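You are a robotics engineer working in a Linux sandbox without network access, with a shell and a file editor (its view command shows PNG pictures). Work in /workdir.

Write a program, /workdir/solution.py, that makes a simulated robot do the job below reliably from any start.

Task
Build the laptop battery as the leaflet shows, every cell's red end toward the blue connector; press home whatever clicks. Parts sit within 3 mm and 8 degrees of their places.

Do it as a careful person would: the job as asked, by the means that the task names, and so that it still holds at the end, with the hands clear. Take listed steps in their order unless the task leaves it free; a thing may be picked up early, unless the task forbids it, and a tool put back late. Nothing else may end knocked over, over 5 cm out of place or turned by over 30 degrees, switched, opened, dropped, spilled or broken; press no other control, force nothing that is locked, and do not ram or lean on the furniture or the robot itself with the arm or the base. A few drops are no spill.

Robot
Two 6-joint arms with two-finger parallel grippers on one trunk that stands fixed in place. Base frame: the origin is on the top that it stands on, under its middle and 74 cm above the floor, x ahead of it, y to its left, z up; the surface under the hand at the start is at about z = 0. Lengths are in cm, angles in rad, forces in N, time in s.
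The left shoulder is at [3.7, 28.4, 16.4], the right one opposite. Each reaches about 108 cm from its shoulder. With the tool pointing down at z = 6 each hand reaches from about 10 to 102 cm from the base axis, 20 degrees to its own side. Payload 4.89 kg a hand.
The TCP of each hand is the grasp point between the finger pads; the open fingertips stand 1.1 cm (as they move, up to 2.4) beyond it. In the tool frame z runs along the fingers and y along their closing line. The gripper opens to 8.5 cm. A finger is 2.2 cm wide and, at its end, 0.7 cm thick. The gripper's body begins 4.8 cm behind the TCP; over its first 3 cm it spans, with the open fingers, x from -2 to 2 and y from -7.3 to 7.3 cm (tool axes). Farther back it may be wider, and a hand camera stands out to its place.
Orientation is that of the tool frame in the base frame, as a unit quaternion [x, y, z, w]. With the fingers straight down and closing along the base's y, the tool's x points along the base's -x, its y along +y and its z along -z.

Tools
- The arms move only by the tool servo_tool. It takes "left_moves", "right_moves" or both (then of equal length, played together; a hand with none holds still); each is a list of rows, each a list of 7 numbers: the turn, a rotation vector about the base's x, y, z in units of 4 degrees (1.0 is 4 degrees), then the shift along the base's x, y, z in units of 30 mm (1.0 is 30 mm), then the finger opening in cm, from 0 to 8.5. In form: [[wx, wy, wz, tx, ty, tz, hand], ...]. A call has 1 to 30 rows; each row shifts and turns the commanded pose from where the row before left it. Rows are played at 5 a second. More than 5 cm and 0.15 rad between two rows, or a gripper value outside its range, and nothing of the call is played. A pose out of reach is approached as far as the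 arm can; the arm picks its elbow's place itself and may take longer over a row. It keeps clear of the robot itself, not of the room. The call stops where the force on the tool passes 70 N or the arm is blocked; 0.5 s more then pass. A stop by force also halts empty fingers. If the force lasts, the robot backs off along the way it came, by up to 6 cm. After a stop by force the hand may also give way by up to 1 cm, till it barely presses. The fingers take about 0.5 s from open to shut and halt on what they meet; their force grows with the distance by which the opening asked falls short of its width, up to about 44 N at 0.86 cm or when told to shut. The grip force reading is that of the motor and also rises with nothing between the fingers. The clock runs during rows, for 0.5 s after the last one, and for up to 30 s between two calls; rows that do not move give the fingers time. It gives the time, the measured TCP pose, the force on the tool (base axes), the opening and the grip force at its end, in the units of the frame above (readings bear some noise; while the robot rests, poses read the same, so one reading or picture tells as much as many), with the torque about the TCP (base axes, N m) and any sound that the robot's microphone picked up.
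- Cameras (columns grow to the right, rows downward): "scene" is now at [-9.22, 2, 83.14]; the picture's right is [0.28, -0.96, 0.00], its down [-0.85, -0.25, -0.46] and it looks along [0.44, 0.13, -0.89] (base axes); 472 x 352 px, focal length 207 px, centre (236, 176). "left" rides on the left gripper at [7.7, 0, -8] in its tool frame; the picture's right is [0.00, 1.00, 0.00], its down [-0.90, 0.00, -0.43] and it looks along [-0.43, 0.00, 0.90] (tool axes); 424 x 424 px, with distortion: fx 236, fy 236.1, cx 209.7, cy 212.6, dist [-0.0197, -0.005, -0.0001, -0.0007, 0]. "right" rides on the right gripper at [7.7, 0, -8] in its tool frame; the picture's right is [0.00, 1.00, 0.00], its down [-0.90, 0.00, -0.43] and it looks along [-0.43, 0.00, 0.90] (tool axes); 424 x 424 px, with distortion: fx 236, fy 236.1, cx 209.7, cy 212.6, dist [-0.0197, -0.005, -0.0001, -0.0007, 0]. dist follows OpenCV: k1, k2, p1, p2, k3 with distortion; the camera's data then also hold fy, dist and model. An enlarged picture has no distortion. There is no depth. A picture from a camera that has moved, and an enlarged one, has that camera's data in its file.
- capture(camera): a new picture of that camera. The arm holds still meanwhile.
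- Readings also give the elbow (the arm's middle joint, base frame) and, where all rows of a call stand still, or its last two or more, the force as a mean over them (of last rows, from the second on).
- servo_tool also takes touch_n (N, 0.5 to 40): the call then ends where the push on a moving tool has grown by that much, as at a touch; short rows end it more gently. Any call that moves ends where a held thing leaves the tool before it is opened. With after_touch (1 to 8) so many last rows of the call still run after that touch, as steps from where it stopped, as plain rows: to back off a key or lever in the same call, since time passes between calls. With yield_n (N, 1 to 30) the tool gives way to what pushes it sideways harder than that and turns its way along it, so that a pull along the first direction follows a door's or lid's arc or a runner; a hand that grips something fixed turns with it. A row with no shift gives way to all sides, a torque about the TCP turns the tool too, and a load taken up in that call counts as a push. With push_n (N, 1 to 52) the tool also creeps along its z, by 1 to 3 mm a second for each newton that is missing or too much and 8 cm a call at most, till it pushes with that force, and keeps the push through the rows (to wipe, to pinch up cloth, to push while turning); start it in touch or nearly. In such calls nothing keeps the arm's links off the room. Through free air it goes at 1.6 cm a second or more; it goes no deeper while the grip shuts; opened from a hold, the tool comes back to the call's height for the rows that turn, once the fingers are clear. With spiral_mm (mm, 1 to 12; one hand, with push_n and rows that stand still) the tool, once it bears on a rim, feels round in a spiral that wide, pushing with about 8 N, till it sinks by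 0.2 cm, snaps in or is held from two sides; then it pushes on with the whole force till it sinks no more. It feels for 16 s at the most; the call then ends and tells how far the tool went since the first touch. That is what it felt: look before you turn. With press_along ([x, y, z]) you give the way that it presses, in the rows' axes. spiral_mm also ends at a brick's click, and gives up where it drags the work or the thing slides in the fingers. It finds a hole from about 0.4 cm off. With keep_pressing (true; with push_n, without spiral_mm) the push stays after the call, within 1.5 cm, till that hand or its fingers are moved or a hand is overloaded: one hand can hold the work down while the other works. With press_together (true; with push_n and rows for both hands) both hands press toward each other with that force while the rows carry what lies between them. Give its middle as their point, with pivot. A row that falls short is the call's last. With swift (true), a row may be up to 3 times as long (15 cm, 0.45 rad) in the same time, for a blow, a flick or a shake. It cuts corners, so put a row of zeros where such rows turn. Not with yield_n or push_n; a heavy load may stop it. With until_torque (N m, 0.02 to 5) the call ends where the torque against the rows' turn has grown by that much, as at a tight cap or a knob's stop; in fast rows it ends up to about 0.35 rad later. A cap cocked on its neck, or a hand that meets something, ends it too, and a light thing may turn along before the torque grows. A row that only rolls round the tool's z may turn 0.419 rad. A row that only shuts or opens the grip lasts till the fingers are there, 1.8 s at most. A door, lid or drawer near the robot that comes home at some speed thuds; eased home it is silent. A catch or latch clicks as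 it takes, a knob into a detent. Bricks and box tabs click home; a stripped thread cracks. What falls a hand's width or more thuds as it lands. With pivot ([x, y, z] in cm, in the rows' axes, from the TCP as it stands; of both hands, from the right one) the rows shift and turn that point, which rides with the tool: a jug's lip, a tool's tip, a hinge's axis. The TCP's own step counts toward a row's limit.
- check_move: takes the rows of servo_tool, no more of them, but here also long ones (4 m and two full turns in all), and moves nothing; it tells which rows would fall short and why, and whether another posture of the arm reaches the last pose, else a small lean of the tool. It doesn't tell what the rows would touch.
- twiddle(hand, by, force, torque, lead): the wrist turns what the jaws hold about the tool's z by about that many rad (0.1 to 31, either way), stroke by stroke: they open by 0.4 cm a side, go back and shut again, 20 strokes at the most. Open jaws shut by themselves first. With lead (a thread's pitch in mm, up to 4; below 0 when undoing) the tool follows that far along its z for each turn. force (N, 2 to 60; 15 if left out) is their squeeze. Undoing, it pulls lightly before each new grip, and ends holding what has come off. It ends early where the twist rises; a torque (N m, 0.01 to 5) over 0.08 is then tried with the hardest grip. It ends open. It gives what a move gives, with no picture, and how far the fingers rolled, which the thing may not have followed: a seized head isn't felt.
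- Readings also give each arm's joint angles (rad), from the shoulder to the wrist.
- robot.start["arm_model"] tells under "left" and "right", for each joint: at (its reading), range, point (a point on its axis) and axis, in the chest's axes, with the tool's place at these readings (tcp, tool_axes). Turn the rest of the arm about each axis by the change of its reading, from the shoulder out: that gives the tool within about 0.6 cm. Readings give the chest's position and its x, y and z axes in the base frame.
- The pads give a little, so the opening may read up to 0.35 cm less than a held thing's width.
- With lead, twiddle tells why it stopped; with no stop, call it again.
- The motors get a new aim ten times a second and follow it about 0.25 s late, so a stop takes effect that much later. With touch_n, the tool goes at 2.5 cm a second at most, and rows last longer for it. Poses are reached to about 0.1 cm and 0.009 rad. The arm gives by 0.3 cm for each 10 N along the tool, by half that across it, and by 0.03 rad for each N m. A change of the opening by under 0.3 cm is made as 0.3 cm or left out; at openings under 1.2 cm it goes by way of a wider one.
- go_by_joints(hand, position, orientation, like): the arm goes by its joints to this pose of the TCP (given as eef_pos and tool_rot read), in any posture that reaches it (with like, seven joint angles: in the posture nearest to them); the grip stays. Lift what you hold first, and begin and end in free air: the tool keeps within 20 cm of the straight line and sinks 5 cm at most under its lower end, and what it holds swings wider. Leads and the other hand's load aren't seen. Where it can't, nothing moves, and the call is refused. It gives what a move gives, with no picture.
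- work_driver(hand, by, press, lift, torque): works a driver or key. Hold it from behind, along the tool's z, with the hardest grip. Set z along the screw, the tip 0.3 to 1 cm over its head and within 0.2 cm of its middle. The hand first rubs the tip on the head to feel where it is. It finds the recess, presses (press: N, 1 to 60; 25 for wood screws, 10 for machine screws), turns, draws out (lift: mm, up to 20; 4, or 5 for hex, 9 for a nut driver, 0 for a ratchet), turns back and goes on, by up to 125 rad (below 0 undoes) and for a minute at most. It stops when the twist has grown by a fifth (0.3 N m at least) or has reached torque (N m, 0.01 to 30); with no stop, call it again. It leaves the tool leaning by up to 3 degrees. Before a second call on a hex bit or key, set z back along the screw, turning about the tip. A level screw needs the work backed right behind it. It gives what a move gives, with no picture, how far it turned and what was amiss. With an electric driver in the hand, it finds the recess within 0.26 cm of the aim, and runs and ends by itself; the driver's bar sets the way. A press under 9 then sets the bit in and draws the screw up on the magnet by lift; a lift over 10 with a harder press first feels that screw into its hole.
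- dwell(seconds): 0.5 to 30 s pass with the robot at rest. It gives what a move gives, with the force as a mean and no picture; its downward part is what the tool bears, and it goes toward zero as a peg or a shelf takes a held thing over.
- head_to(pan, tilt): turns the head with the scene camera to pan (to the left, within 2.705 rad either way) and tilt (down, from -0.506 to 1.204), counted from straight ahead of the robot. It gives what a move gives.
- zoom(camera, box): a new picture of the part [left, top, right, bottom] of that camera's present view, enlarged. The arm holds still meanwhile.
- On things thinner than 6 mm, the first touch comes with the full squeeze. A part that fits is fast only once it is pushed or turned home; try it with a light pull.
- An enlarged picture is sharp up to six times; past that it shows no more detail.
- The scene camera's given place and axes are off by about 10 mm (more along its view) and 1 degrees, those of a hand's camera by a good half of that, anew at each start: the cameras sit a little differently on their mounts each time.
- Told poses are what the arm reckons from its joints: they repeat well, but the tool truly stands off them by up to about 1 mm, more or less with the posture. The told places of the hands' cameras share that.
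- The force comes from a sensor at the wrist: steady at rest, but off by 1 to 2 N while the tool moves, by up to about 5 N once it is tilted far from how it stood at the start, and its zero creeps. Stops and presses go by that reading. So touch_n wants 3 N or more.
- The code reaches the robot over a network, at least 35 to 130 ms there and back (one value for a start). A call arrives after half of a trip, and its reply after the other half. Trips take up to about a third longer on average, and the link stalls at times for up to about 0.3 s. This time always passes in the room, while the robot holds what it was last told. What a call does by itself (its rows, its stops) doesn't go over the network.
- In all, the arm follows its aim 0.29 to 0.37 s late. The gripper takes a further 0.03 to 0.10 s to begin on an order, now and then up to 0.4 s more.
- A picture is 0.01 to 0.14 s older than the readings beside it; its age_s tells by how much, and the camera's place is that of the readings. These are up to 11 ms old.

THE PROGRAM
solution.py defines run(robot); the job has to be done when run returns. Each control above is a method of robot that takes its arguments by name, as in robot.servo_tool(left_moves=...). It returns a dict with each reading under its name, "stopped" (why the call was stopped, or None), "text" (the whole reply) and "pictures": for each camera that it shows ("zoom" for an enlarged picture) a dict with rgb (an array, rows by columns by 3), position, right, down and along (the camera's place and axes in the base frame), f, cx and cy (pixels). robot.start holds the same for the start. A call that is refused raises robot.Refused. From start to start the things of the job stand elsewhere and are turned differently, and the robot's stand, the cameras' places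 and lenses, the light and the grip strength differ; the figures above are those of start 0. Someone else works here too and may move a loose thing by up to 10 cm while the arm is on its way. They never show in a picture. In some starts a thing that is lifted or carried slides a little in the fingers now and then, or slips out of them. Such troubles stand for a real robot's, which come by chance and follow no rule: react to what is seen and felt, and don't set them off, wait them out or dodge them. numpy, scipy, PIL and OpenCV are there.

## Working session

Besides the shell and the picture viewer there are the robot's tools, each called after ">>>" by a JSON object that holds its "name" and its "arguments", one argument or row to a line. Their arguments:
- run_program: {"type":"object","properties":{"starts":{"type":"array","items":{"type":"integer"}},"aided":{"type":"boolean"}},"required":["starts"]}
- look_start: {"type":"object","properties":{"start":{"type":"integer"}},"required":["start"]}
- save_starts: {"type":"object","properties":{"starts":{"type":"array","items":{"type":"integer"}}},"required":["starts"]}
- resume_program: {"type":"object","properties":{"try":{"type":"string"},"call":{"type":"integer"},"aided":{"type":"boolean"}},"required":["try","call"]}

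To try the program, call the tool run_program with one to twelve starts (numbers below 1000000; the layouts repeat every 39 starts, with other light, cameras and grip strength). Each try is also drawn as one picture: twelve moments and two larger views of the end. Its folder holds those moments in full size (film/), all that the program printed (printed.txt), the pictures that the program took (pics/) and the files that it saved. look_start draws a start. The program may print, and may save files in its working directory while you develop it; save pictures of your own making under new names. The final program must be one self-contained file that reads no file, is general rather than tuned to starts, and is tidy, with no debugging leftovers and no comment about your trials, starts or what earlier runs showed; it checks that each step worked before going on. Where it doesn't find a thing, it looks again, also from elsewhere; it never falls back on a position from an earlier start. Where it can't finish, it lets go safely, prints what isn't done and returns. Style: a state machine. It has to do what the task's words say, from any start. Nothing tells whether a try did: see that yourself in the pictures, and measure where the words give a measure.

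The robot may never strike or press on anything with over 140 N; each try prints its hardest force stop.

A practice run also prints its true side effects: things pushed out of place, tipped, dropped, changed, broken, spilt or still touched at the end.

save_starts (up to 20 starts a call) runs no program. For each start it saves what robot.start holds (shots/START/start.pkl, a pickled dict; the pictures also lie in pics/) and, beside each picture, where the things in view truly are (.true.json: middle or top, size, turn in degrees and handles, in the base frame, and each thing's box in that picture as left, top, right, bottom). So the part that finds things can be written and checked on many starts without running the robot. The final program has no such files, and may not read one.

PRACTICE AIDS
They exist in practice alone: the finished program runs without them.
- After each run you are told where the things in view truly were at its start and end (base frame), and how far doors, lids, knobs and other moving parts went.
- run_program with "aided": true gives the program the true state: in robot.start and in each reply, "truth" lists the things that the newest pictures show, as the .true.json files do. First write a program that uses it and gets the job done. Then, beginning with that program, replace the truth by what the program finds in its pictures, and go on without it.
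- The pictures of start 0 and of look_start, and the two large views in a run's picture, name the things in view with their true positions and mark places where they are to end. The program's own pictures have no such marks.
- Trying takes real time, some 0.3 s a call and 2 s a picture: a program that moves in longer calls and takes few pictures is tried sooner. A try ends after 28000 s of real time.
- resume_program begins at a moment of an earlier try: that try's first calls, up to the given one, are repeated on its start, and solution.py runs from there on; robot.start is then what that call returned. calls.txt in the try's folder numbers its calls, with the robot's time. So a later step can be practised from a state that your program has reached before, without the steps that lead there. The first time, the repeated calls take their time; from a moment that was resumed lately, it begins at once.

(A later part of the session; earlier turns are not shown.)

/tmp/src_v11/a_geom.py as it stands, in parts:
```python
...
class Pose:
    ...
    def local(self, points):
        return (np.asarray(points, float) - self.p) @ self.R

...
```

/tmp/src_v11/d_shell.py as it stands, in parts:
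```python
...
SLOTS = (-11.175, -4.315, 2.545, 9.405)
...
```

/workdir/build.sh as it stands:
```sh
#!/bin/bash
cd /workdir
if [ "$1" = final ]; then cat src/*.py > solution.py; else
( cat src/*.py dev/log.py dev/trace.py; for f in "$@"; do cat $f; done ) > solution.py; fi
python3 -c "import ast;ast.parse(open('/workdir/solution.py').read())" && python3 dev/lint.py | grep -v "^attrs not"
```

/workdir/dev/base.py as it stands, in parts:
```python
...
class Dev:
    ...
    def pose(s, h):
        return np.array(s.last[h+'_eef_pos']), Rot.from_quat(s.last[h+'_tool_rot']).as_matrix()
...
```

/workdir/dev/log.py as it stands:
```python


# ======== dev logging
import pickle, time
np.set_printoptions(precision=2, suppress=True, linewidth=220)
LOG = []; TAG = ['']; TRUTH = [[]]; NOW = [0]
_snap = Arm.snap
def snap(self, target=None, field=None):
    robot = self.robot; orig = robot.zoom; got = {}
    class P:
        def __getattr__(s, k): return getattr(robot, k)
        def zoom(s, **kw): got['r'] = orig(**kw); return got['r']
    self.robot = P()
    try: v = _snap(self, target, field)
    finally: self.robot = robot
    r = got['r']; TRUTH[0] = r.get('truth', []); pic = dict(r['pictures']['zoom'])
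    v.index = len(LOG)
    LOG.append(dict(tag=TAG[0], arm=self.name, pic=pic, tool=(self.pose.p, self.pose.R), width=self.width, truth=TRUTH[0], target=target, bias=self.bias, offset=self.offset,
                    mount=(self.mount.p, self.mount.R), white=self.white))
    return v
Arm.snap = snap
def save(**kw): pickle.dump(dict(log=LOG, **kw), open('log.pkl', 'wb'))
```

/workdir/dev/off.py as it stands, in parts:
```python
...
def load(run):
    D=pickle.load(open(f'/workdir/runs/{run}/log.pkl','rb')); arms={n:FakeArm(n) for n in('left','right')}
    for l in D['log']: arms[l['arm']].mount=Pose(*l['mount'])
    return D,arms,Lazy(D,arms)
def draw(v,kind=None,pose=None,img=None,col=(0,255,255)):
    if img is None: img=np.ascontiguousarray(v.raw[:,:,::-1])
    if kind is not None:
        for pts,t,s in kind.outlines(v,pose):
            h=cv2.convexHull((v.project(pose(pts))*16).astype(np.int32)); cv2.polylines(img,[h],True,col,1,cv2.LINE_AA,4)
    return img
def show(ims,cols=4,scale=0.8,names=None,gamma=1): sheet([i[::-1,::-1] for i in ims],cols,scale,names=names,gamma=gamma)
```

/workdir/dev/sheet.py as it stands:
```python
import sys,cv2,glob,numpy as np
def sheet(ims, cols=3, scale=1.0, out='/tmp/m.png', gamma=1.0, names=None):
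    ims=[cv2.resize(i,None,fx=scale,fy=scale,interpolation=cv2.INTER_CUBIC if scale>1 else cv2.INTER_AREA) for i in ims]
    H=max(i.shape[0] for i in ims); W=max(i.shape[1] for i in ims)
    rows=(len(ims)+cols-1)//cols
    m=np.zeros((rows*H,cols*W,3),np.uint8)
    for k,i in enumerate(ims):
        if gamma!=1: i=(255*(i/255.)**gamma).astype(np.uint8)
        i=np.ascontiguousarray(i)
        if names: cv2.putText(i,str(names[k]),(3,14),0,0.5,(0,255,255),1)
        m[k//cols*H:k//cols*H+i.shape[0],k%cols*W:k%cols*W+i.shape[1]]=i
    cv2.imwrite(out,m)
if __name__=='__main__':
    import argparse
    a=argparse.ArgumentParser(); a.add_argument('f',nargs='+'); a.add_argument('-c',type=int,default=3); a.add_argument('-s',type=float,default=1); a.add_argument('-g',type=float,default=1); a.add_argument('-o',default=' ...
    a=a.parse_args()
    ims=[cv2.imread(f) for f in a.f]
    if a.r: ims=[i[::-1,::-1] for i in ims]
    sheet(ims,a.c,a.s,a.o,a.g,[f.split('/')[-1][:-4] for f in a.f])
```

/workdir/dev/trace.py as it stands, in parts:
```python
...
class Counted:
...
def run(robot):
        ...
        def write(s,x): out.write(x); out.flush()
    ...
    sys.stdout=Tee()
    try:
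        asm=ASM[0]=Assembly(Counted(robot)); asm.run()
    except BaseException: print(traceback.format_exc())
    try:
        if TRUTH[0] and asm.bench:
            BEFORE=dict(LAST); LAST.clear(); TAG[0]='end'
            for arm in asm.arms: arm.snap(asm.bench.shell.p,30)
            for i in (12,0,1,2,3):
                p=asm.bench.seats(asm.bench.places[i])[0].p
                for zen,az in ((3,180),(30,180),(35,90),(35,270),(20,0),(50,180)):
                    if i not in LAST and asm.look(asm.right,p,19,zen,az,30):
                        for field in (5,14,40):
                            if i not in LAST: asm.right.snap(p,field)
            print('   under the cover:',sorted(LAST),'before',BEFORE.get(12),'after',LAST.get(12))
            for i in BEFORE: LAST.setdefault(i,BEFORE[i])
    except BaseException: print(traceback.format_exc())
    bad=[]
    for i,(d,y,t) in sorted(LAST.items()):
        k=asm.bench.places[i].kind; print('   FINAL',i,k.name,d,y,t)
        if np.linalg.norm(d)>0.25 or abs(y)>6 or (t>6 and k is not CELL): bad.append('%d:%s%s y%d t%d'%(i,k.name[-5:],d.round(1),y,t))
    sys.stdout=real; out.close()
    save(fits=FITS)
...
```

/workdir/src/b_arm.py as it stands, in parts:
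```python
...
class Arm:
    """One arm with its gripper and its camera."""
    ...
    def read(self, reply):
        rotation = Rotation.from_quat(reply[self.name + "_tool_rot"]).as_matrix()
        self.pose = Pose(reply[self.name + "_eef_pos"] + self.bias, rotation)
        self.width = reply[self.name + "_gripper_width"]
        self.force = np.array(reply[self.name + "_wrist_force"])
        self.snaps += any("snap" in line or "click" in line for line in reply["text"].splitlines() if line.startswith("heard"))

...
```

```bash
cd /workdir; cut -c1-190 runs/062_start256/trace.txt | head -90
```

```text
   shell v2 [29.86  5.57  1.03] y-89.85 d[-0.01  0.01] 
   look True [21.55 21.12 10.5 ]
[examine] t=1240 call=10 upper shell [ 0.02 -0.04]
   recognise per shell v[4, 5] #28 sup 0.79 [39.52  5.49  1.87] y-89.9 t0.0 R2[0. 0. 1.] 
   take_in v4 {}
   plan right fit cost 0.0 open 7.00 roll 48 z[ 0. -0. -1.] 1.7s
[pick] t=1243 call=17 
   #29 per shell v[6] sup 0.80 [39.51  5.52  1.87] y-89.9 t0.0 d[-0.01  0.03 -0.  ] w[-0. -0. -0.] 
   take w 5.60 (5.60) F [ 0.1  0.6 -0.1]
[insert] t=1258 call=24 
   W edge -12.397 v7 tool [-0.03  0.02  6.75] F [ 0.   0.8 -0.6] | p0:t0 y-90 16.8 p1:t0 y-90 9.9 p2:t0 y-89 3.1 p3:t1 y-90 -3.8 | p0:t0 y-90 16.8 p1:t0 y-90 9.9 p2:t0 y-89 3.1 p3:t1 y-90 -3
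   #55 per shell v[9] sup 0.88 [29.89  5.61  6.  ] y-90.0 t0.2 d[-0.04  0.01  0.02] w[ 0.  -0.2 -0. ] 
   #56 per shell v[9] sup 0.89 [29.89  5.61  5.98] y-90.0 t0.2 d[-0.05  0.01  0.04] w[ 0.  -0.2 -0. ] 
   W edge -12.406 v10 tool [-0.03  0.01  5.7 ] F [-0.2  0.8 -0.5] | p0:t0 y-90 16.8 p1:t0 y-90 9.9 p2:t0 y-89 3.1 p3:t1 y-90 -3.8 | p0:t0 y-90 16.8 p1:t0 y-90 9.9 p2:t0 y-89 3.1 p3:t1 y-90 -
   feel (5,) free left [0.05 0.02 0.09] F [-0.2  0.8 -0.5] w 5.6  in shell [-0.02  0.05  2.09] turn [ 0.    0.   -0.15]
   W edge -12.418 v12 tool [-0.03  0.01  5.7 ] F [-0.1  0.7 -0.5] | p0:t0 y-90 16.8 p1:t0 y-90 9.9 p2:t0 y-89 3.1 p3:t1 y-90 -3.8 | p0:t0 y-90 16.8 p1:t0 y-90 9.9 p2:t0 y-89 3.1 p3:t1 y-90 -
   W edge -12.424 v14 tool [-0.03  0.01  5.7 ] F [-0.1  0.8 -0.7] | p0:t0 y-90 16.8 p1:t0 y-90 9.9 p2:t0 y-89 3.1 p3:t1 y-90 -3.8 | p0:t0 y-90 16.8 p1:t0 y-90 9.9 p2:t0 y-89 3.1 p3:t1 y-90 -
   W edge -12.423 v16 tool [-0.03 -0.07  5.72] F [-0.3  1.1 -0.8] | p0:t0 y-90 16.8 p1:t0 y-90 9.9 p2:t0 y-89 3.1 p3:t1 y-90 -3.8 | p0:t0 y-90 16.8 p1:t0 y-90 9.9 p2:t0 y-89 3.1 p3:t1 y-90 -
   W edge -12.411 v18 tool [-0.09 -0.04  4.67] F [-0.4  1.1  1.5] | p0:t0 y-90 16.8 p1:t0 y-90 9.9 p2:t0 y-89 3.1 p3:t1 y-90 -3.8 | p0:t0 y-90 16.8 p1:t0 y-90 9.9 p2:t0 y-89 3.1 p3:t1 y-90 -
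   feel (8,) touch left [-0.01  0.07  1.48] F [-0.4  1.1  1.5] w 5.6  in shell [-0.07  0.01  1.06] turn [-0.16 -0.49  0.01]
   W edge -12.421 v20 tool [-0.1  -0.01  4.68] F [-0.4  0.7  0.6] | p0:t0 y-90 16.8 p1:t0 y-90 9.9 p2:t0 y-89 3.1 p3:t1 y-90 -3.8 | p0:t0 y-90 16.8 p1:t0 y-90 9.9 p2:t0 y-89 3.1 p3:t1 y-90 -
   W edge -12.421 v22 tool [ 0.07 -0.09  5.58] F [ 0.   0.7 -0.6] | p0:t0 y-90 16.8 p1:t0 y-90 9.9 p2:t0 y-89 3.1 p3:t1 y-90 -3.8 | p0:t0 y-90 16.8 p1:t0 y-90 9.9 p2:t0 y-89 3.1 p3:t1 y-90 -
   W edge -12.434 v24 tool [ 0.02 -0.03  4.7 ] F [-0.5  0.7  1.5] | p0:t0 y-90 16.8 p1:t0 y-90 9.9 p2:t0 y-89 3.1 p3:t1 y-90 -3.8 | p0:t0 y-90 16.8 p1:t0 y-90 9.9 p2:t0 y-89 3.1 p3:t1 y-90 -
   feel (8,) touch left [ 0.06 -0.04  1.51] F [-0.5  0.7  1.5] w 5.6  in shell [0.04 0.   1.09] turn [ 0.08  0.08 -0.15]
   W edge -12.422 v26 tool [ 0.04 -0.14  4.72] F [-0.4  0.8  0.4] | p0:t0 y-90 16.8 p1:t0 y-90 9.9 p2:t0 y-89 3.1 p3:t1 y-90 -3.8 | p0:t0 y-90 16.8 p1:t0 y-90 9.9 p2:t0 y-89 3.1 p3:t1 y-90 -
   W edge -12.404 v28 tool [-0.01 -0.11  5.57] F [-0.6  0.5 -1.2] | p0:t0 y-90 16.8 p1:t0 y-90 9.9 p2:t0 y-89 3.1 p3:t0 y-90 -3.8 | p0:t0 y-90 16.8 p1:t0 y-90 9.9 p2:t0 y-89 3.1 p3:t0 y-90 -
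   W edge -12.422 v30 tool [-0.12 -0.03  5.53] F [-0.8  0.6 -0.9] | p0:t0 y-90 16.8 p1:t0 y-90 9.9 p2:t0 y-89 3.1 p3:t0 y-90 -3.8 | p0:t0 y-90 16.8 p1:t0 y-90 9.9 p2:t0 y-89 3.1 p3:t0 y-90 -
   W edge -12.407 v32 tool [-0.12 -0.03  5.53] F [-0.7  0.7 -0.7] | p0:t0 y-90 16.8 p1:t0 y-90 9.9 p2:t0 y-89 3.1 p3:t0 y-90 -3.8 | p0:t0 y-90 16.8 p1:t0 y-90 9.9 p2:t0 y-89 3.1 p3:t0 y-90 -
   W edge -12.421 v34 tool [-0.04  0.07  5.53] F [-0.6  0.8 -0.9] | p0:t0 y-90 16.8 p1:t0 y-90 9.9 p2:t0 y-89 3.1 p3:t0 y-90 -3.8 | p0:t0 y-90 16.8 p1:t0 y-90 9.9 p2:t0 y-89 3.1 p3:t0 y-90 -
   W edge -12.428 v36 tool [-0.02  0.    5.61] F [-0.5  0.9 -1. ] | p0:t0 y-90 16.8 p1:t0 y-90 9.9 p2:t0 y-89 3.1 p3:t0 y-90 -3.8 | p0:t0 y-90 16.8 p1:t0 y-90 9.9 p2:t0 y-89 3.1 p3:t0 y-90 -
   W edge -12.405 v38 tool [-0.03  0.05  4.25] F [-0.4  0.7  1.6] | p0:t1 y-89 16.8 p1:t0 y-90 9.9 p2:t0 y-89 3.1 p3:t0 y-90 -3.8 | p0:t1 y-89 16.8 p1:t0 y-90 9.9 p2:t0 y-89 3.1 p3:t0 y-90 -
   feel (8,) touch left [0.03 0.01 1.06] F [-0.4  0.7  1.6] w 5.6  in shell [-0.04  0.07  0.64] turn [ 0.89  0.41 -0.07]
   W edge -12.421 v40 tool [-0.06  0.02  4.35] F [-0.6  0.8  1.7] | p0:t2 y-89 16.8 p1:t0 y-90 9.9 p2:t0 y-89 3.1 p3:t0 y-90 -3.8 | p0:t2 y-89 16.8 p1:t0 y-90 9.9 p2:t0 y-89 3.1 p3:t0 y-90 -
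   W edge -12.422 v42 tool [-0.11 -0.12  5.58] F [-0.5  1.  -0.6] | p0:t0 y-89 16.8 p1:t0 y-90 9.9 p2:t0 y-89 3.1 p3:t0 y-90 -3.8 | p0:t0 y-89 16.8 p1:t0 y-90 9.9 p2:t0 y-89 3.1 p3:t0 y-90 -
   W edge -12.421 v44 tool [-0.11 -0.12  5.57] F [-0.5  0.8 -0.7] | p0:t0 y-89 16.8 p1:t0 y-90 9.9 p2:t0 y-89 3.1 p3:t0 y-90 -3.8 | p0:t0 y-89 16.8 p1:t0 y-90 9.9 p2:t0 y-89 3.1 p3:t0 y-90 -
   W edge -12.421 v46 tool [-0.   -0.01  5.54] F [-0.6  0.9 -1.2] | p0:t0 y-89 16.8 p1:t0 y-90 9.9 p2:t0 y-89 3.1 p3:t0 y-90 -3.8 | p0:t0 y-89 16.8 p1:t0 y-90 9.9 p2:t0 y-89 3.1 p3:t0 y-90 -
   W edge -12.429 v48 tool [-0.13 -0.01  5.65] F [-0.6  0.5 -1.3] | p0:t0 y-89 16.8 p1:t0 y-90 9.9 p2:t0 y-89 3.1 p3:t0 y-90 -3.8 | p0:t0 y-89 16.8 p1:t0 y-90 9.9 p2:t0 y-89 3.1 p3:t0 y-90 -
   W edge -12.419 v50 tool [-0.02 -0.02  5.62] F [-0.3  1.2 -0.9] | p0:t0 y-89 16.8 p1:t0 y-90 9.9 p2:t0 y-89 3.1 p3:t0 y-90 -3.8 | p0:t0 y-89 16.8 p1:t0 y-90 9.9 p2:t0 y-89 3.1 p3:t0 y-90 -
   W edge -12.423 v52 tool [-0.06  0.01  3.78] F [-0.6  0.4  0.2] | p0:t0 y-89 16.8 p1:t0 y-90 9.9 p2:t0 y-89 3.1 p3:t0 y-90 -3.8 | p0:t0 y-89 16.8 p1:t0 y-90 9.9 p2:t0 y-89 3.1 p3:t0 y-90 -
   feel (8,) touch left [ 0.05 -0.03  0.58] F [-0.6  0.4  0.2] w 5.6  in shell [-0.03  0.04  0.16] turn [-0.41  0.08  0.01]
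   W edge -12.406 v54 tool [-0.06  0.01  3.78] F [-0.6  0.6  0.3] | p0:t0 y-89 16.8 p1:t0 y-90 9.9 p2:t0 y-89 3.1 p3:t0 y-90 -3.8 | p0:t0 y-89 16.8 p1:t0 y-90 9.9 p2:t0 y-89 3.1 p3:t0 y-90 -
   W edge -12.419 v56 tool [-0.04 -0.01  3.77] F [-0.3  0.5 -0.3] | p0:t0 y-89 16.8 p1:t0 y-90 9.9 p2:t0 y-89 3.1 p3:t0 y-90 -3.8 | p0:t0 y-89 16.8 p1:t0 y-90 9.9 p2:t0 y-89 3.1 p3:t0 y-90 -
   W edge -12.425 v58 tool [-0.03  0.    4.7 ] F [-0.5  1.  -0.4] | p0:t0 y-89 16.8 p1:t0 y-90 9.9 p2:t0 y-89 3.1 p3:t0 y-90 -3.8 | p0:t0 y-89 16.8 p1:t0 y-90 9.9 p2:t0 y-89 3.1 p3:t0 y-90 -
   W edge -12.423 v60 tool [-0.04 -0.01  8.26] F [-0.7  0.4 -0.4] | p0:t0 y-89 16.8 p1:t0 y-90 9.9 p2:t0 y-89 3.1 p3:t0 y-90 -3.8 | p0:t0 y-89 16.8 p1:t0 y-90 9.9 p2:t0 y-89 3.1 p3:t0 y-90 -
[press] t=1302 call=107 
   W edge -12.422 v62 tool [ 0.06 -0.12  7.55] F [-0.4  0.3 -0.2] | p0:t0 y-89 16.8 p1:t0 y-90 9.9 p2:t0 y-89 3.1 p3:t0 y-90 -3.8 | p0:t0 y-89 16.8 p1:t0 y-90 9.9 p2:t0 y-89 3.1 p3:t0 y-90 -
   W edge -12.424 v64 tool [ 0.03 -0.09  5.15] F [-0.6  0.4  0.6] | p0:t0 y-89 16.8 p1:t0 y-90 9.9 p2:t0 y-89 3.1 p3:t0 y-90 -3.8 | p0:t0 y-89 16.8 p1:t0 y-90 9.9 p2:t0 y-89 3.1 p3:t0 y-90 -
   feel (5,) touch left [-0.06 -0.01  0.78] F [-0.6  0.4  0.6] w 0.0 
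   W edge -12.422 v66 tool [ 0.01 -0.08  5.14] F [-1.2  0.   5. ] | p0:t0 y-89 16.8 p1:t0 y-90 9.9 p2:t0 y-89 3.1 p3:t0 y-90 -3.8 | p0:t0 y-89 16.8 p1:t0 y-90 9.9 p2:t0 y-89 3.1 p3:t0 y-90 -
   W edge -12.406 v68 tool [ 0.   -0.07  5.11] F [-2.5 -2.  12.2] | p0:t0 y-89 16.8 p1:t0 y-90 9.9 p2:t0 y-89 3.1 p3:t0 y-90 -3.8 | p0:t0 y-89 16.8 p1:t0 y-90 9.9 p2:t0 y-89 3.1 p3:t0 y-90 -
   W edge -12.399 v70 tool [ 0.03 -0.07  5.12] F [-1.2 -0.1 16.7] | p0:t0 y-89 16.8 p1:t0 y-90 9.9 p2:t0 y-89 3.1 p3:t0 y-90 -3.8 | p0:t0 y-89 16.8 p1:t0 y-90 9.9 p2:t0 y-89 3.1 p3:t0 y-90 -
   W edge -12.430 v72 tool [ 0.03 -0.07  5.1 ] F [-1.9 -0.5 21.5] | p0:t0 y-89 16.8 p1:t0 y-90 9.9 p2:t0 y-89 3.1 p3:t0 y-90 -3.8 | p0:t0 y-89 16.8 p1:t0 y-90 9.9 p2:t0 y-89 3.1 p3:t0 y-90 -
   !! heard: snap t=1312.1 [29.75  5.52  6.02]
      pushing F [-0.9 -2.7 27.3] pose [29.75  5.52  6.02] aim [29.63  5.5   4.95]
   W edge -12.436 v74 tool [ 0.07 -0.1   4.98] F [-0.9 -2.7 27.3] | p0:t0 y-89 16.8 p1:t0 y-90 9.9 p2:t0 y-89 3.1 p3:t0 y-90 -3.8 | p0:t0 y-89 16.8 p1:t0 y-90 9.9 p2:t0 y-89 3.1 p3:t0 y-90 -
   W edge -12.435 v76 tool [ 0.06 -0.11  5.12] F [-0.2  0.6 -0.2] | p0:t0 y-89 16.8 p1:t0 y-90 9.9 p2:t0 y-89 3.1 p3:t0 y-90 -3.8 | p0:t0 y-89 16.8 p1:t0 y-90 9.9 p2:t0 y-89 3.1 p3:t0 y-90 -
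   push snaps 1 F [-0.2  0.6 -0.2] dz -0.03
   W edge -12.406 v78 tool [ 0.07 -0.    5.84] F [-0.2  0.7 -0.6] | p0:t0 y-89 16.8 p1:t0 y-90 9.9 p2:t0 y-89 3.1 p3:t0 y-90 -3.8 | p0:t0 y-89 16.8 p1:t0 y-90 9.9 p2:t0 y-89 3.1 p3:t0 y-90 -
   W edge -12.405 v80 tool [0.06 0.03 5.03] F [-0.4  0.7  0.1] | p0:t0 y-89 16.8 p1:t0 y-90 9.9 p2:t0 y-89 3.1 p3:t0 y-90 -3.8 | p0:t0 y-89 16.8 p1:t0 y-90 9.9 p2:t0 y-89 3.1 p3:t0 y-90 -3.8
   feel (5,) touch left [ 0.06 -0.04  0.66] F [-0.4  0.7  0.1] w 0.0 
   W edge -12.389 v82 tool [ 0.02 -0.16  7.56] F [-0.6  0.4 -0.3] | p0:t0 y-89 16.8 p1:t0 y-90 9.9 p2:t0 y-89 3.1 p3:t0 y-90 -3.8 | p0:t0 y-89 16.8 p1:t0 y-90 9.9 p2:t0 y-89 3.1 p3:t0 y-90 -
   W edge -12.437 v84 tool [-7.98 -0.02  7.5 ] F [-0.5  0.5  0. ] | p0:t0 y-89 16.8 p1:t0 y-90 9.9 p2:t0 y-89 3.1 p3:t0 y-90 -3.8 | p0:t0 y-89 16.8 p1:t0 y-90 9.9 p2:t0 y-89 3.1 p3:t0 y-90 -
   W edge -12.426 v86 tool [-8.03 -0.09  5.05] F [-0.4  0.6  1.4] | p0:t0 y-89 16.8 p1:t0 y-90 9.9 p2:t0 y-89 3.1 p3:t0 y-90 -3.8 | p0:t0 y-89 16.8 p1:t0 y-90 9.9 p2:t0 y-89 3.1 p3:t0 y-90 -
   feel (5,) touch left [-0.06  0.05  0.68] F [-0.4  0.6  1.4] w 0.0 
   W edge -12.432 v88 tool [-7.9  -0.01  7.56] F [-0.6  0.8 -0.6] | p0:t0 y-89 16.8 p1:t0 y-90 9.9 p2:t0 y-89 3.1 p3:t0 y-90 -3.8 | p0:t0 y-89 16.8 p1:t0 y-90 9.9 p2:t0 y-89 3.1 p3:t0 y-90 -
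   W edge -12.414 v90 tool [8.07 0.   7.57] F [-0.5  1.  -0.2] | p0:t0 y-89 16.8 p1:t0 y-90 9.9 p2:t0 y-89 3.1 p3:t0 y-90 -3.8 | p0:t0 y-89 16.8 p1:t0 y-90 9.9 p2:t0 y-89 3.1 p3:t0 y-90 -3.8
   W edge -12.396 v92 tool [8.02 0.04 5.04] F [-0.3  0.5  0.8] | p0:t0 y-89 16.8 p1:t0 y-90 9.9 p2:t0 y-89 3.1 p3:t0 y-90 -3.8 | p0:t0 y-89 16.8 p1:t0 y-90 9.9 p2:t0 y-89 3.1 p3:t0 y-90 -3.8
   feel (5,) touch left [ 0.08 -0.    0.67] F [-0.3  0.5  0.8] w 0.0 
   W edge -12.396 v94 tool [ 8.06 -0.12  7.53] F [-0.6  0.8 -0.8] | p0:t0 y-89 16.8 p1:t0 y-90 9.9 p2:t0 y-89 3.1 p3:t0 y-90 -3.8 | p0:t0 y-89 16.8 p1:t0 y-90 9.9 p2:t0 y-89 3.1 p3:t0 y-90 -
   heights [-0.04 -0.02 -0.03] snapped True
[check] t=1334 call=161 
[leave] t=1334 call=161 
The battery is built.
   under the cover: [0, 1, 2, 3, 4, 5, 6, 7, 8, 9, 10, 11, 12, 13, 14, 15] before None after (array([-0.04, -0.02, -0.05]), 0.0, 0)
   FINAL 0 contact plate [-0.05 -0.01  0.  ] 1.0 0
   FINAL 1 contact plate [-0.01 -0.01  0.  ] 0.0 0
   FINAL 2 contact plate [-0.07 -0.01  0.  ] 1.0 0
   FINAL 3 contact plate [-0.03  0.09  0.  ] 0.0 0
   FINAL 4 cell [-0.08 -0.01  0.  ] 0.0 23
   FINAL 5 cell [-0.14 -0.01  0.  ] 0.0 0
   FINAL 6 cell [-0.   -0.01  0.  ] 0.0 135
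   FINAL 7 cell [-0.08 -0.01  0.  ] 0.0 23
   FINAL 8 cell [ 0.06 -0.01  0.  ] 0.0 0
   FINAL 9 cell [-0.    0.09  0.  ] 0.0 0
   FINAL 10 thermal fuse [-0.01  0.04  0.  ] 0.0 0
   FINAL 11 connector [-0.01  0.01  0.  ] 0.0 0
   FINAL 12 protection board [-0.04 -0.02 -0.05] 0.0 0
   FINAL 13 cell clamp [ 0.05 -0.01 -0.03] 0.0 0
   FINAL 14 cell clamp [-0.01 -0.01 -0.03] 0.0 0
   FINAL 15 cell clamp [ 0.03 -0.01 -0.03] 0.0 0
```

```bash
cd /workdir; cat > /tmp/v.py <<'E'
exec(open('/workdir/dev/off.py').read())
D,arms,V=load('062_start256')
sel=[7,18,38,52,72,76]
show([draw(V[i]) for i in sel],3,1.0,names=[str(i) for i in sel],gamma=0.6)
E
python3 /tmp/v.py
```

```text
(no output)
```

View /tmp/m.png

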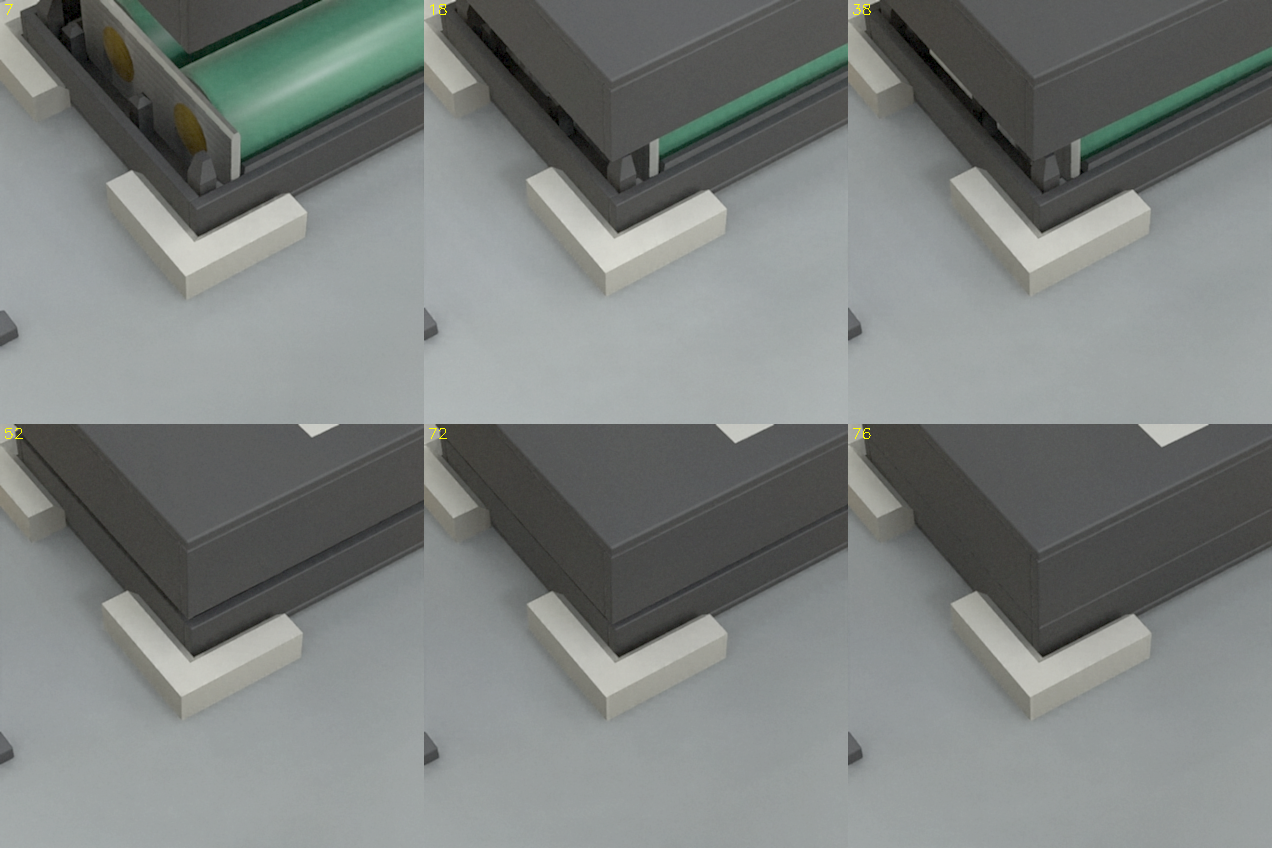

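```bash
cd /workdir; python3 - <<'E'
import pickle
D=pickle.load(open('runs/061_start256/log.pkl','rb'))
for t in D['log'][199]['truth']:
    if 'plate' in t['name']: print(t)
for i in (150,160,190,199,203,206,207): print(i,[t['name'][:9] for t in D['log'][i]['truth']])
E
```

```text
{'name': 'contact plate', 'centre': [29.6, -3.9, 2.1], 'size': [0.3, 4.6, 1.8], 'yaw': -90.0, 'tilt': 11, 'foot_top_z': [1.2, 3.0]}
150 ['contact p', 'green bat', 'green bat', 'green bat', 'green bat', 'green bat', 'green bat', 'protectio', 'cell clam', 'cell clam', 'cell clam', 'connector', 'thermal f', 'upper bat', 'lower bat', 'grey job ']
160 ['green bat', 'green bat', 'green bat', 'green bat', 'green bat', 'green bat', 'protectio', 'cell clam', 'cell clam', 'cell clam', 'connector', 'thermal f', 'upper bat', 'lower bat', 'grey job ', 'battery l']
190 ['green bat', 'green bat', 'green bat', 'green bat', 'green bat', 'green bat', 'protectio', 'cell clam', 'cell clam', 'cell clam', 'connector', 'thermal f', 'upper bat', 'lower bat', 'grey job ', 'battery l']
199 ['contact p', 'green bat', 'green bat', 'green bat', 'green bat', 'green bat', 'green bat', 'protectio', 'cell clam', 'cell clam', 'cell clam', 'connector', 'thermal f', 'upper bat', 'lower bat', 'grey job ']
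203 ['contact p', 'contact p', 'green bat', 'green bat', 'green bat', 'green bat', 'green bat', 'green bat', 'protectio', 'cell clam', 'cell clam', 'cell clam', 'connector', 'thermal f', 'upper bat', 'lower bat']
206 ['contact p', 'contact p', 'contact p', 'contact p', 'green bat', 'green bat', 'green bat', 'green bat', 'green bat', 'green bat', 'protectio', 'cell clam', 'cell clam', 'cell clam', 'connector', 'thermal f']
207 ['green bat', 'green bat', 'green bat', 'green bat', 'green bat', 'green bat', 'protectio', 'cell clam', 'cell clam', 'cell clam', 'connector', 'thermal f', 'upper bat', 'lower bat', 'grey job ', 'battery l']
```

```bash
cd /workdir; python3 - <<'E'
s=open('dev/trace.py').read()
a=s.index("            for i in (12,0,1,2,3):"); b=s.index("            print('   under the cover:'")
s=s[:a]+s[b:]
s+='''
TILT={}; FROZEN=[0]
_read2=Arm.read
def read2(self,reply):
    _read2(self,reply); asm=ASM[0]
    if not asm or not asm.bench: return
    sh=asm.bench.shell
    for t in reply.get('truth',[]):
        if t['name'] in('contact plate','protection board'):
            d=sh.local(t['centre']); k=int(np.argmin(np.abs(np.array(SLOTS)-d[0]))) if 'plate' in t['name'] else 'B'
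            if abs(d[1])<3 and abs(d[0])<12 and abs(d[2]-1.1)<0.25:
                if abs(t['tilt']-TILT.get(k,0))>=2:
                    print('   TILT',k,TILT.get(k,0),'->',t['tilt'],'off %.2f'%(d[0]-SLOTS[k] if k!='B' else d[1]-2.365),'y',t['yaw'],TAG[0],asm.place and asm.place.kind.name,'call',CALLS[0],'tool',sh.local(self.pose.p),'F',self.force,'SNAP'*('heard: snap' in reply['text']))
                    TILT[k]=t['tilt']
Arm.read=read2
_snap3=Arm.snap
def snap3(self,*a,**k):
    v=_snap3(self,*a,**k); asm=ASM[0]
    if TRUTH[0] and not FROZEN[0] and asm.bench and asm.bench.places[3].filled and sum('plate' in t['name'] for t in TRUTH[0])==4:
        T=self.robot.capture(camera=self.name).get('truth',[]); FROZEN[0]=sum('plate' in t['name'] for t in T)==4; print('   capture',FROZEN[0])
    return v
Arm.snap=snap3
'''
open('dev/trace.py','w').write(s)
E
./build.sh
```

```text
unused globals []
attrs never used []
lines 2608 longest 145
```

>>> {"name": "run_program", "arguments": {
  "starts": [277,278,279,280,281,282,283,284,285,286,287,288],
  "aided": true
}}

```text
start 277: the program ran to its end; ended at 1273 s after 974 calls; force stops 0; side effects: none; picture: runs/063_start277/film.png
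truly, at the start (base frame, cm): green battery cell middle [47.5, 42.0, 1.9], turned -177.0 degrees; green battery cell middle [46.2, 31.8, 1.9], turned 160.0 degrees; green battery cell middle [42.2, 27.0, 1.9], turned -14.0 degrees; cell clamp middle [36.5, -7.5, 2.0], turned -82.0 degrees; cell clamp middle [36.5, -12.7, 2.0], turned -100.0 degrees; cell clamp middle [36.5, -17.9, 2.0], turned -86.0 degrees; connector block middle [50.5, -4.6, 1.1], turned -10.0 degrees; thermal fuse middle [55.5, -13.9, 0.4], turned -20.0 degrees; upper battery shell middle [44.5, 10.5, 1.8], turned -90.0 degrees; battery leaflet middle [61.3, 10.5, 13.3], turned -90.0 degrees; lower battery shell middle [34.8, 10.5, 2.2], turned -90.0 degrees; grey job board middle [35.3, 10.5, 1.0], turned -90.0 degrees
truly, at the end (base frame, cm): contact plate middle [34.6, 1.2, 2.1], turned -90.0 degrees; green battery cell middle [33.6, 11.4, 2.1], turned -90.0 degrees; green battery cell middle [35.7, 4.6, 2.1], turned -90.0 degrees; green battery cell middle [35.7, 11.5, 2.1], turned -90.0 degrees; connector block middle [35.5, -0.3, 2.5], turned -90.0 degrees; upper battery shell middle [34.9, 10.6, 2.8], turned -90.0 degrees
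real 1468 s | 15 seen, off: [] | 1 notes: The battery is built.

start 278: the program ran to its end; ended at 1301 s after 1020 calls; force stops 0; side effects: none; picture: runs/063_start278/film.png
truly, at the start (base frame, cm): green battery cell middle [32.5, 42.9, 1.9], turned -159.0 degrees; green battery cell middle [33.2, 28.7, 1.9], turned -90.0 degrees; green battery cell middle [45.5, 42.9, 1.9], turned -26.0 degrees; green battery cell middle [40.6, 32.2, 1.9], turned 122.0 degrees; cell clamp middle [36.5, -7.5, 2.0], turned -82.0 degrees; cell clamp middle [36.5, -12.7, 2.0], turned -100.0 degrees; cell clamp middle [36.5, -17.9, 2.0], turned -86.0 degrees; connector block middle [47.1, -9.2, 1.6], turned 118.0 degrees; thermal fuse middle [47.5, -20.2, 1.4], turned -1.0 degrees; upper battery shell middle [44.5, 10.5, 1.8], turned -90.0 degrees; battery leaflet middle [61.2, 3.4, 13.3], turned -91.0 degrees; lower battery shell middle [34.8, 10.5, 2.2], turned -90.0 degrees; grey job board middle [35.3, 10.5, 1.0], turned -90.0 degrees
truly, at the end (base frame, cm): contact plate middle [34.6, 1.1, 2.1], turned -90.0 degrees; green battery cell middle [33.5, 18.4, 2.1], turned -91.0 degrees; green battery cell middle [35.7, 18.4, 2.1], turned -90.0 degrees; green battery cell middle [33.5, 4.6, 2.1], turned -90.0 degrees; green battery cell middle [35.7, 11.5, 2.1], turned -90.0 degrees; connector block middle [35.5, -0.3, 2.5], turned -90.0 degrees; upper battery shell middle [34.9, 10.6, 2.8], turned -90.0 degrees
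real 1566 s | 15 seen, off: [] | 4 notes: The thermal fuse is not where it was expected. | The cell clamp is not where it was expected. | The cell clamp is not where it was expected. | The battery is built.

start 279: the program ran to its end; ended at 1243 s after 915 calls; force stops 0; side effects: none; picture: runs/063_start279/film.png
truly, at the start (base frame, cm): green battery cell middle [44.8, 40.9, 1.9], turned 38.0 degrees; green battery cell middle [44.2, 29.4, 1.9], turned -124.0 degrees; cell clamp middle [36.5, -7.5, 2.0], turned -82.0 degrees; cell clamp middle [36.5, -12.7, 2.0], turned -100.0 degrees; cell clamp middle [36.5, -17.9, 2.0], turned -86.0 degrees; connector block middle [41.5, -8.4, 1.6], turned 103.0 degrees; thermal fuse middle [47.8, -21.7, 1.4], turned -129.0 degrees; upper battery shell middle [44.5, 10.5, 1.8], turned -90.0 degrees; battery leaflet middle [61.3, 10.5, 13.3], turned -90.0 degrees; lower battery shell middle [34.8, 10.5, 2.2], turned -90.0 degrees; grey job board middle [35.3, 10.5, 1.0], turned -90.0 degrees
truly, at the end (base frame, cm): contact plate middle [34.6, 1.1, 2.1], turned -90.0 degrees; green battery cell middle [33.5, 11.4, 2.1], turned -90.0 degrees; green battery cell middle [35.7, 11.5, 2.1], turned -90.0 degrees; connector block middle [35.4, -0.3, 2.5], turned -90.0 degrees; upper battery shell middle [34.8, 10.6, 2.8], turned -90.0 degrees
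real 1412 s | 16 seen, off: [] | 2 notes: The cell clamp is not where it was expected. | The battery is built.

start 280: the program ran to its end; ended at 1222 s after 969 calls; force stops 0; side effects: none; picture: runs/063_start280/film.png
truly, at the start (base frame, cm): green battery cell middle [47.8, 29.7, 1.9], turned 81.0 degrees; green battery cell middle [42.2, 38.6, 1.9], turned -25.0 degrees; cell clamp middle [36.5, -12.5, 2.0], turned -82.0 degrees; cell clamp middle [36.5, -17.7, 2.0], turned -100.0 degrees; cell clamp middle [36.5, -22.9, 2.0], turned -86.0 degrees; connector block middle [41.1, -14.5, 1.6], turned 85.0 degrees; thermal fuse middle [47.5, -24.1, 1.4], turned -9.0 degrees; upper battery shell middle [44.5, 5.5, 1.8], turned -90.0 degrees; battery leaflet middle [61.5, 3.7, 13.3], turned -93.0 degrees; lower battery shell middle [34.8, 5.5, 2.2], turned -90.0 degrees; grey job board middle [35.3, 5.5, 1.0], turned -90.0 degrees
truly, at the end (base frame, cm): contact plate middle [34.5, -3.8, 2.1], turned -90.0 degrees; green battery cell middle [33.4, 13.4, 2.1], turned -91.0 degrees; green battery cell middle [33.4, -0.4, 2.1], turned -90.0 degrees; connector block middle [35.4, -5.3, 2.5], turned -90.0 degrees; upper battery shell middle [34.8, 5.6, 2.8], turned -90.0 degrees
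real 1433 s | 15 seen, off: [] | 5 notes: The thermal fuse is not where it was expected. | The cell clamp is not where it was expected. | The cell clamp is not where it was expected. | The battery is built.

start 281: the program ran to its end; ended at 1125 s after 903 calls; force stops 0; side effects: none; picture: runs/063_start281/film.png
truly, at the start (base frame, cm): green battery cell middle [41.5, 37.9, 1.9], turned -73.0 degrees; green battery cell middle [36.1, 43.9, 2.0], turned 117.0 degrees; green battery cell middle [47.5, 37.8, 1.9], turned -55.0 degrees; green battery cell middle [44.0, 30.2, 1.9], turned 128.0 degrees; cell clamp middle [36.5, -7.5, 2.0], turned -82.0 degrees; cell clamp middle [36.5, -12.7, 2.0], turned -100.0 degrees; cell clamp middle [36.5, -17.9, 2.0], turned -86.0 degrees; connector block middle [47.4, -10.1, 1.6], turned 37.0 degrees; thermal fuse middle [48.0, -21.8, 1.4], turned -49.0 degrees; upper battery shell middle [44.5, 10.5, 1.8], turned -90.0 degrees; battery leaflet middle [62.1, 8.4, 13.3], turned -89.0 degrees; lower battery shell middle [34.8, 10.5, 2.2], turned -90.0 degrees; grey job board middle [35.3, 10.5, 1.0], turned -90.0 degrees
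truly, at the end (base frame, cm): contact plate middle [34.5, 1.2, 2.1], turned -88.0 degrees; green battery cell middle [35.6, 4.7, 2.1], turned -90.0 degrees; green battery cell middle [33.5, 4.6, 2.1], turned -90.0 degrees; green battery cell middle [33.4, 18.3, 2.1], turned -90.0 degrees; green battery cell middle [35.6, 11.4, 2.1], turned -90.0 degrees; connector block middle [35.4, -0.3, 2.5], turned -90.0 degrees; upper battery shell middle [34.8, 10.6, 2.8], turned -90.0 degrees
real 1337 s | 15 seen, off: [] | 3 notes: The cell clamp is not where it was expected. | The cell clamp is not where it was expected. | The battery is built.

start 282: the program ran to its end; ended at 1393 s after 1050 calls; force stops 0; side effects: none; picture: runs/063_start282/film.png
truly, at the start (base frame, cm): green battery cell middle [18.1, 38.1, 1.9], turned 44.0 degrees; green battery cell middle [18.6, 29.2, 1.9], turned -2.0 degrees; green battery cell middle [28.2, 33.5, 1.9], turned 90.0 degrees; green battery cell middle [28.2, 23.7, 1.9], turned -90.0 degrees; green battery cell middle [36.0, 45.5, 0.9], turned -1.0 degrees; green battery cell middle [38.5, 22.2, 1.9], turned -38.0 degrees; protection board middle [21.8, 5.5, 2.0], turned -90.0 degrees; cell clamp middle [31.5, -12.5, 2.0], turned -82.0 degrees; cell clamp middle [31.5, -17.7, 2.0], turned -100.0 degrees; cell clamp middle [31.5, -22.9, 2.0], turned -86.0 degrees; connector block middle [42.3, -11.4, 1.6], turned 82.0 degrees; thermal fuse middle [51.2, -22.5, 0.4], turned -150.0 degrees; upper battery shell middle [39.5, 5.5, 1.8], turned -90.0 degrees; battery leaflet middle [57.4, 2.9, 13.3], turned -93.0 degrees; lower battery shell middle [29.8, 5.5, 2.2], turned -90.0 degrees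; grey job board middle [30.3, 5.5, 1.0], turned -90.0 degrees
truly, at the end (base frame, cm): contact plate middle [29.6, -3.7, 2.1], turned -90.0 degrees; green battery cell middle [28.5, -0.3, 2.1], turned -90.0 degrees; green battery cell middle [30.7, 6.5, 2.1], turned -90.0 degrees; connector block middle [30.5, -5.3, 2.5], turned 90.0 degrees; upper battery shell middle [29.9, 5.6, 2.8], turned -90.0 degrees
real 1636 s | 15 seen, off: [] | 5 notes: The cell is not where it was expected. | The thermal fuse is not where it was expected. | The cell clamp is not where it was expected. | The battery is built.

start 283: the program ran to its end; ended at 1338 s after 1081 calls; force stops 0; side effects: none; picture: runs/063_start283/film.png
truly, at the start (base frame, cm): green battery cell middle [22.8, 28.7, 1.9], turned 90.0 degrees; green battery cell middle [42.6, 42.6, 1.9], turned -122.0 degrees; green battery cell middle [28.2, 28.7, 1.9], turned -90.0 degrees; green battery cell middle [37.1, 28.3, 1.9], turned 57.0 degrees; protection board middle [21.8, 10.5, 2.0], turned -90.0 degrees; cell clamp middle [31.5, -12.7, 2.0], turned -100.0 degrees; cell clamp middle [31.5, -17.9, 2.0], turned -86.0 degrees; connector block middle [36.0, -8.3, 1.6], turned 85.0 degrees; thermal fuse middle [45.3, -17.5, 0.4], turned -139.0 degrees; upper battery shell middle [39.5, 10.5, 1.8], turned -90.0 degrees; battery leaflet middle [57.7, 1.2, 13.3], turned -90.0 degrees
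truly, at the end (base frame, cm): contact plate middle [29.7, 1.2, 2.1], turned -89.0 degrees; green battery cell middle [28.5, 11.4, 2.1], turned -90.0 degrees; connector block middle [30.5, -0.3, 2.5], turned 90.0 degrees; upper battery shell middle [29.9, 10.6, 2.8], turned -90.0 degrees
real 1611 s | 16 seen, off: [] | 4 notes: insert: the part slipped out of the fingers | insert: the part slipped out of the fingers | pick: the part slipped out of the fingers | The battery is built.

start 284: the program ran to its end; ended at 1251 s after 1032 calls; force stops 0; side effects: none; picture: runs/063_start284/film.png
truly, at the start (base frame, cm): green battery cell middle [42.7, 38.3, 1.9], turned 94.0 degrees; green battery cell middle [40.4, 28.4, 1.9], turned -164.0 degrees; connector block middle [41.1, -9.0, 1.6], turned 83.0 degrees; thermal fuse middle [39.9, -20.3, 1.4], turned 126.0 degrees; upper battery shell middle [39.5, 10.5, 1.8], turned -90.0 degrees; battery leaflet middle [57.5, 4.3, 13.3], turned -88.0 degrees; lower battery shell middle [29.8, 10.5, 2.2], turned -90.0 degrees; grey job board middle [30.3, 10.5, 1.0], turned -90.0 degrees
truly, at the end (base frame, cm): contact plate middle [29.7, 1.2, 2.1], turned -89.0 degrees; green battery cell middle [28.5, 11.5, 2.1], turned -90.0 degrees; green battery cell middle [30.7, 11.5, 2.1], turned -90.0 degrees; connector block middle [30.5, -0.3, 2.5], turned 90.0 degrees; upper battery shell middle [29.9, 10.6, 2.8], turned -90.0 degrees
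real 1483 s | 15 seen, off: [] | 3 notes: The cell clamp is not where it was expected. | The cell clamp is not where it was expected. | The battery is built.

start 285: the program ran to its end; ended at 1237 s after 1020 calls; force stops 0; side effects: none; picture: runs/063_start285/film.png
truly, at the start (base frame, cm): green battery cell middle [38.5, 31.5, 2.0], turned 109.0 degrees; green battery cell middle [47.4, 42.3, 1.9], turned -33.0 degrees; green battery cell middle [44.2, 28.5, 1.9], turned 96.0 degrees; cell clamp middle [36.5, -7.5, 2.0], turned -82.0 degrees; cell clamp middle [36.5, -12.7, 2.0], turned -100.0 degrees; cell clamp middle [36.5, -17.9, 2.0], turned -86.0 degrees; connector block middle [48.2, -7.0, 1.6], turned -33.0 degrees; thermal fuse middle [41.6, -26.7, 0.4], turned -171.0 degrees; upper battery shell middle [46.0, 10.7, 1.8], turned 93.0 degrees; battery leaflet middle [62.0, 12.4, 13.3], turned -87.0 degrees; lower battery shell middle [34.8, 10.5, 2.2], turned -90.0 degrees; grey job board middle [35.3, 10.5, 1.0], turned -90.0 degrees
truly, at the end (base frame, cm): contact plate middle [34.6, 1.1, 2.1], turned -89.0 degrees; green battery cell middle [35.7, 4.8, 2.1], turned -91.0 degrees; green battery cell middle [33.5, 11.6, 2.1], turned -91.0 degrees; green battery cell middle [35.7, 18.5, 2.1], turned -90.0 degrees; connector block middle [35.5, -0.3, 2.5], turned -90.0 degrees; upper battery shell middle [34.9, 10.6, 2.8], turned -90.0 degrees
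real 1503 s | 16 seen, off: [] | 2 notes: insert: the part slipped out of the fingers | The battery is built.

start 286: the program ran to its end; ended at 1311 s after 1008 calls; force stops 0; side effects: none; picture: runs/063_start286/film.png
truly, at the start (base frame, cm): green battery cell middle [19.4, 41.1, 2.0], turned -13.0 degrees; green battery cell middle [17.7, 28.7, 1.9], turned -30.0 degrees; green battery cell middle [40.4, 40.0, 1.9], turned 168.0 degrees; green battery cell middle [31.6, 32.1, 1.9], turned 78.0 degrees; green battery cell middle [28.4, 41.0, 2.1], turned 144.0 degrees; green battery cell middle [37.1, 30.7, 1.9], turned 126.0 degrees; protection board middle [21.8, 10.5, 2.0], turned -90.0 degrees; connector block middle [41.3, -4.9, 1.6], turned 98.0 degrees; thermal fuse middle [41.1, -20.0, 1.4], turned -3.0 degrees; upper battery shell middle [39.5, 10.5, 1.8], turned -90.0 degrees; battery leaflet middle [57.4, 8.7, 13.3], turned -89.0 degrees; lower battery shell middle [29.8, 10.5, 2.2], turned -90.0 degrees; grey job board middle [30.3, 10.5, 1.0], turned -90.0 degrees
truly, at the end (base frame, cm): contact plate middle [29.6, 1.2, 2.1], turned -89.0 degrees; green battery cell middle [28.5, 11.4, 2.1], turned -90.0 degrees; green battery cell middle [30.7, 11.5, 2.1], turned -90.0 degrees; green battery cell middle [28.5, 18.4, 2.1], turned -90.0 degrees; green battery cell middle [30.7, 18.3, 2.1], turned -90.0 degrees; connector block middle [30.5, -0.3, 2.5], turned -90.0 degrees; upper battery shell middle [29.8, 10.6, 2.8], turned -90.0 degrees
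real 1515 s | 15 seen, off: [] | 4 notes: insert: the part slipped out of the fingers | examine: the left arm fell short | The thermal fuse is not where it was expected. | The battery is built.

start 287: the program ran to its end; ended at 1403 s after 1018 calls; force stops 0; side effects: none; picture: runs/063_start287/film.png
truly, at the start (base frame, cm): green battery cell middle [33.3, 52.2, 1.9], turned 14.0 degrees; green battery cell middle [46.4, 42.8, 1.9], turned 108.0 degrees; green battery cell middle [23.5, 57.4, 0.9], turned 24.0 degrees; green battery cell middle [33.2, 38.7, 1.9], turned -90.0 degrees; green battery cell middle [42.5, 63.9, 0.9], turned -178.0 degrees; green battery cell middle [38.6, 38.7, 1.9], turned -90.0 degrees; protection board middle [26.8, 20.5, 2.0], turned -90.0 degrees; cell clamp middle [36.5, 2.5, 2.0], turned -82.0 degrees; cell clamp middle [36.5, -2.7, 2.0], turned -100.0 degrees; cell clamp middle [36.5, -7.9, 2.0], turned -86.0 degrees; connector block middle [44.4, 2.6, 1.6], turned 37.0 degrees; thermal fuse middle [48.2, -6.7, 1.4], turned 103.0 degrees; upper battery shell middle [44.5, 20.5, 1.8], turned -90.0 degrees; battery leaflet middle [62.1, 17.9, 13.3], turned -91.0 degrees; lower battery shell middle [34.8, 20.5, 2.2], turned -90.0 degrees; grey job board middle [35.3, 20.5, 1.0], turned -90.0 degrees
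truly, at the end (base frame, cm): contact plate middle [34.6, 11.2, 2.1], turned -90.0 degrees; green battery cell middle [33.5, 28.3, 2.1], turned -90.0 degrees; green battery cell middle [35.7, 14.6, 2.1], turned -90.0 degrees; green battery cell middle [33.4, 21.5, 2.1], turned -90.0 degrees; green battery cell middle [35.7, 28.3, 2.1], turned -90.0 degrees; green battery cell middle [33.5, 14.7, 2.1], turned -90.0 degrees; green battery cell middle [35.7, 21.5, 2.1], turned -90.0 degrees; protection board middle [37.2, 21.5, 2.1], turned -90.0 degrees; connector block middle [35.4, 9.7, 2.5], turned -90.0 degrees; upper battery shell middle [34.8, 20.6, 2.8], turned -90.0 degrees
real 1658 s | 15 seen, off: [] | 1 notes: The battery is built.

start 288: the program ran to its end; ended at 1176 s after 939 calls; force stops 0; side effects: none; picture: runs/063_start288/film.png
truly, at the start (base frame, cm): green battery cell middle [48.4, 45.2, 1.9], turned -80.0 degrees; green battery cell middle [33.5, 33.3, 1.9], turned -147.0 degrees; green battery cell middle [41.1, 46.4, 2.1], turned -162.0 degrees; green battery cell middle [46.4, 31.1, 1.9], turned 4.0 degrees; cell clamp middle [36.5, -2.5, 2.0], turned -82.0 degrees; cell clamp middle [36.5, -7.7, 2.0], turned -100.0 degrees; cell clamp middle [36.5, -12.9, 2.0], turned -86.0 degrees; connector block middle [41.5, -6.4, 1.6], turned 38.0 degrees; thermal fuse middle [53.4, -11.0, 0.4], turned -35.0 degrees; upper battery shell middle [44.5, 15.5, 1.8], turned -90.0 degrees; battery leaflet middle [61.3, 15.5, 13.3], turned -90.0 degrees; lower battery shell middle [34.8, 15.5, 2.2], turned -90.0 degrees; grey job board middle [35.3, 15.5, 1.0], turned -90.0 degrees
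truly, at the end (base frame, cm): contact plate middle [34.6, 6.2, 2.1], turned -91.0 degrees; green battery cell middle [33.5, 16.4, 2.1], turned -90.0 degrees; green battery cell middle [35.8, 23.4, 2.1], turned -90.0 degrees; green battery cell middle [33.5, 23.3, 2.1], turned -90.0 degrees; green battery cell middle [35.7, 16.5, 2.1], turned -90.0 degrees; connector block middle [35.5, 4.7, 2.5], turned -90.0 degrees; upper battery shell middle [34.9, 15.6, 2.8], turned -90.0 degrees
real 1345 s | 15 seen, off: [] | 3 notes: insert: the part slipped out of the fingers | The cell clamp is not where it was expected. | The battery is built.
```

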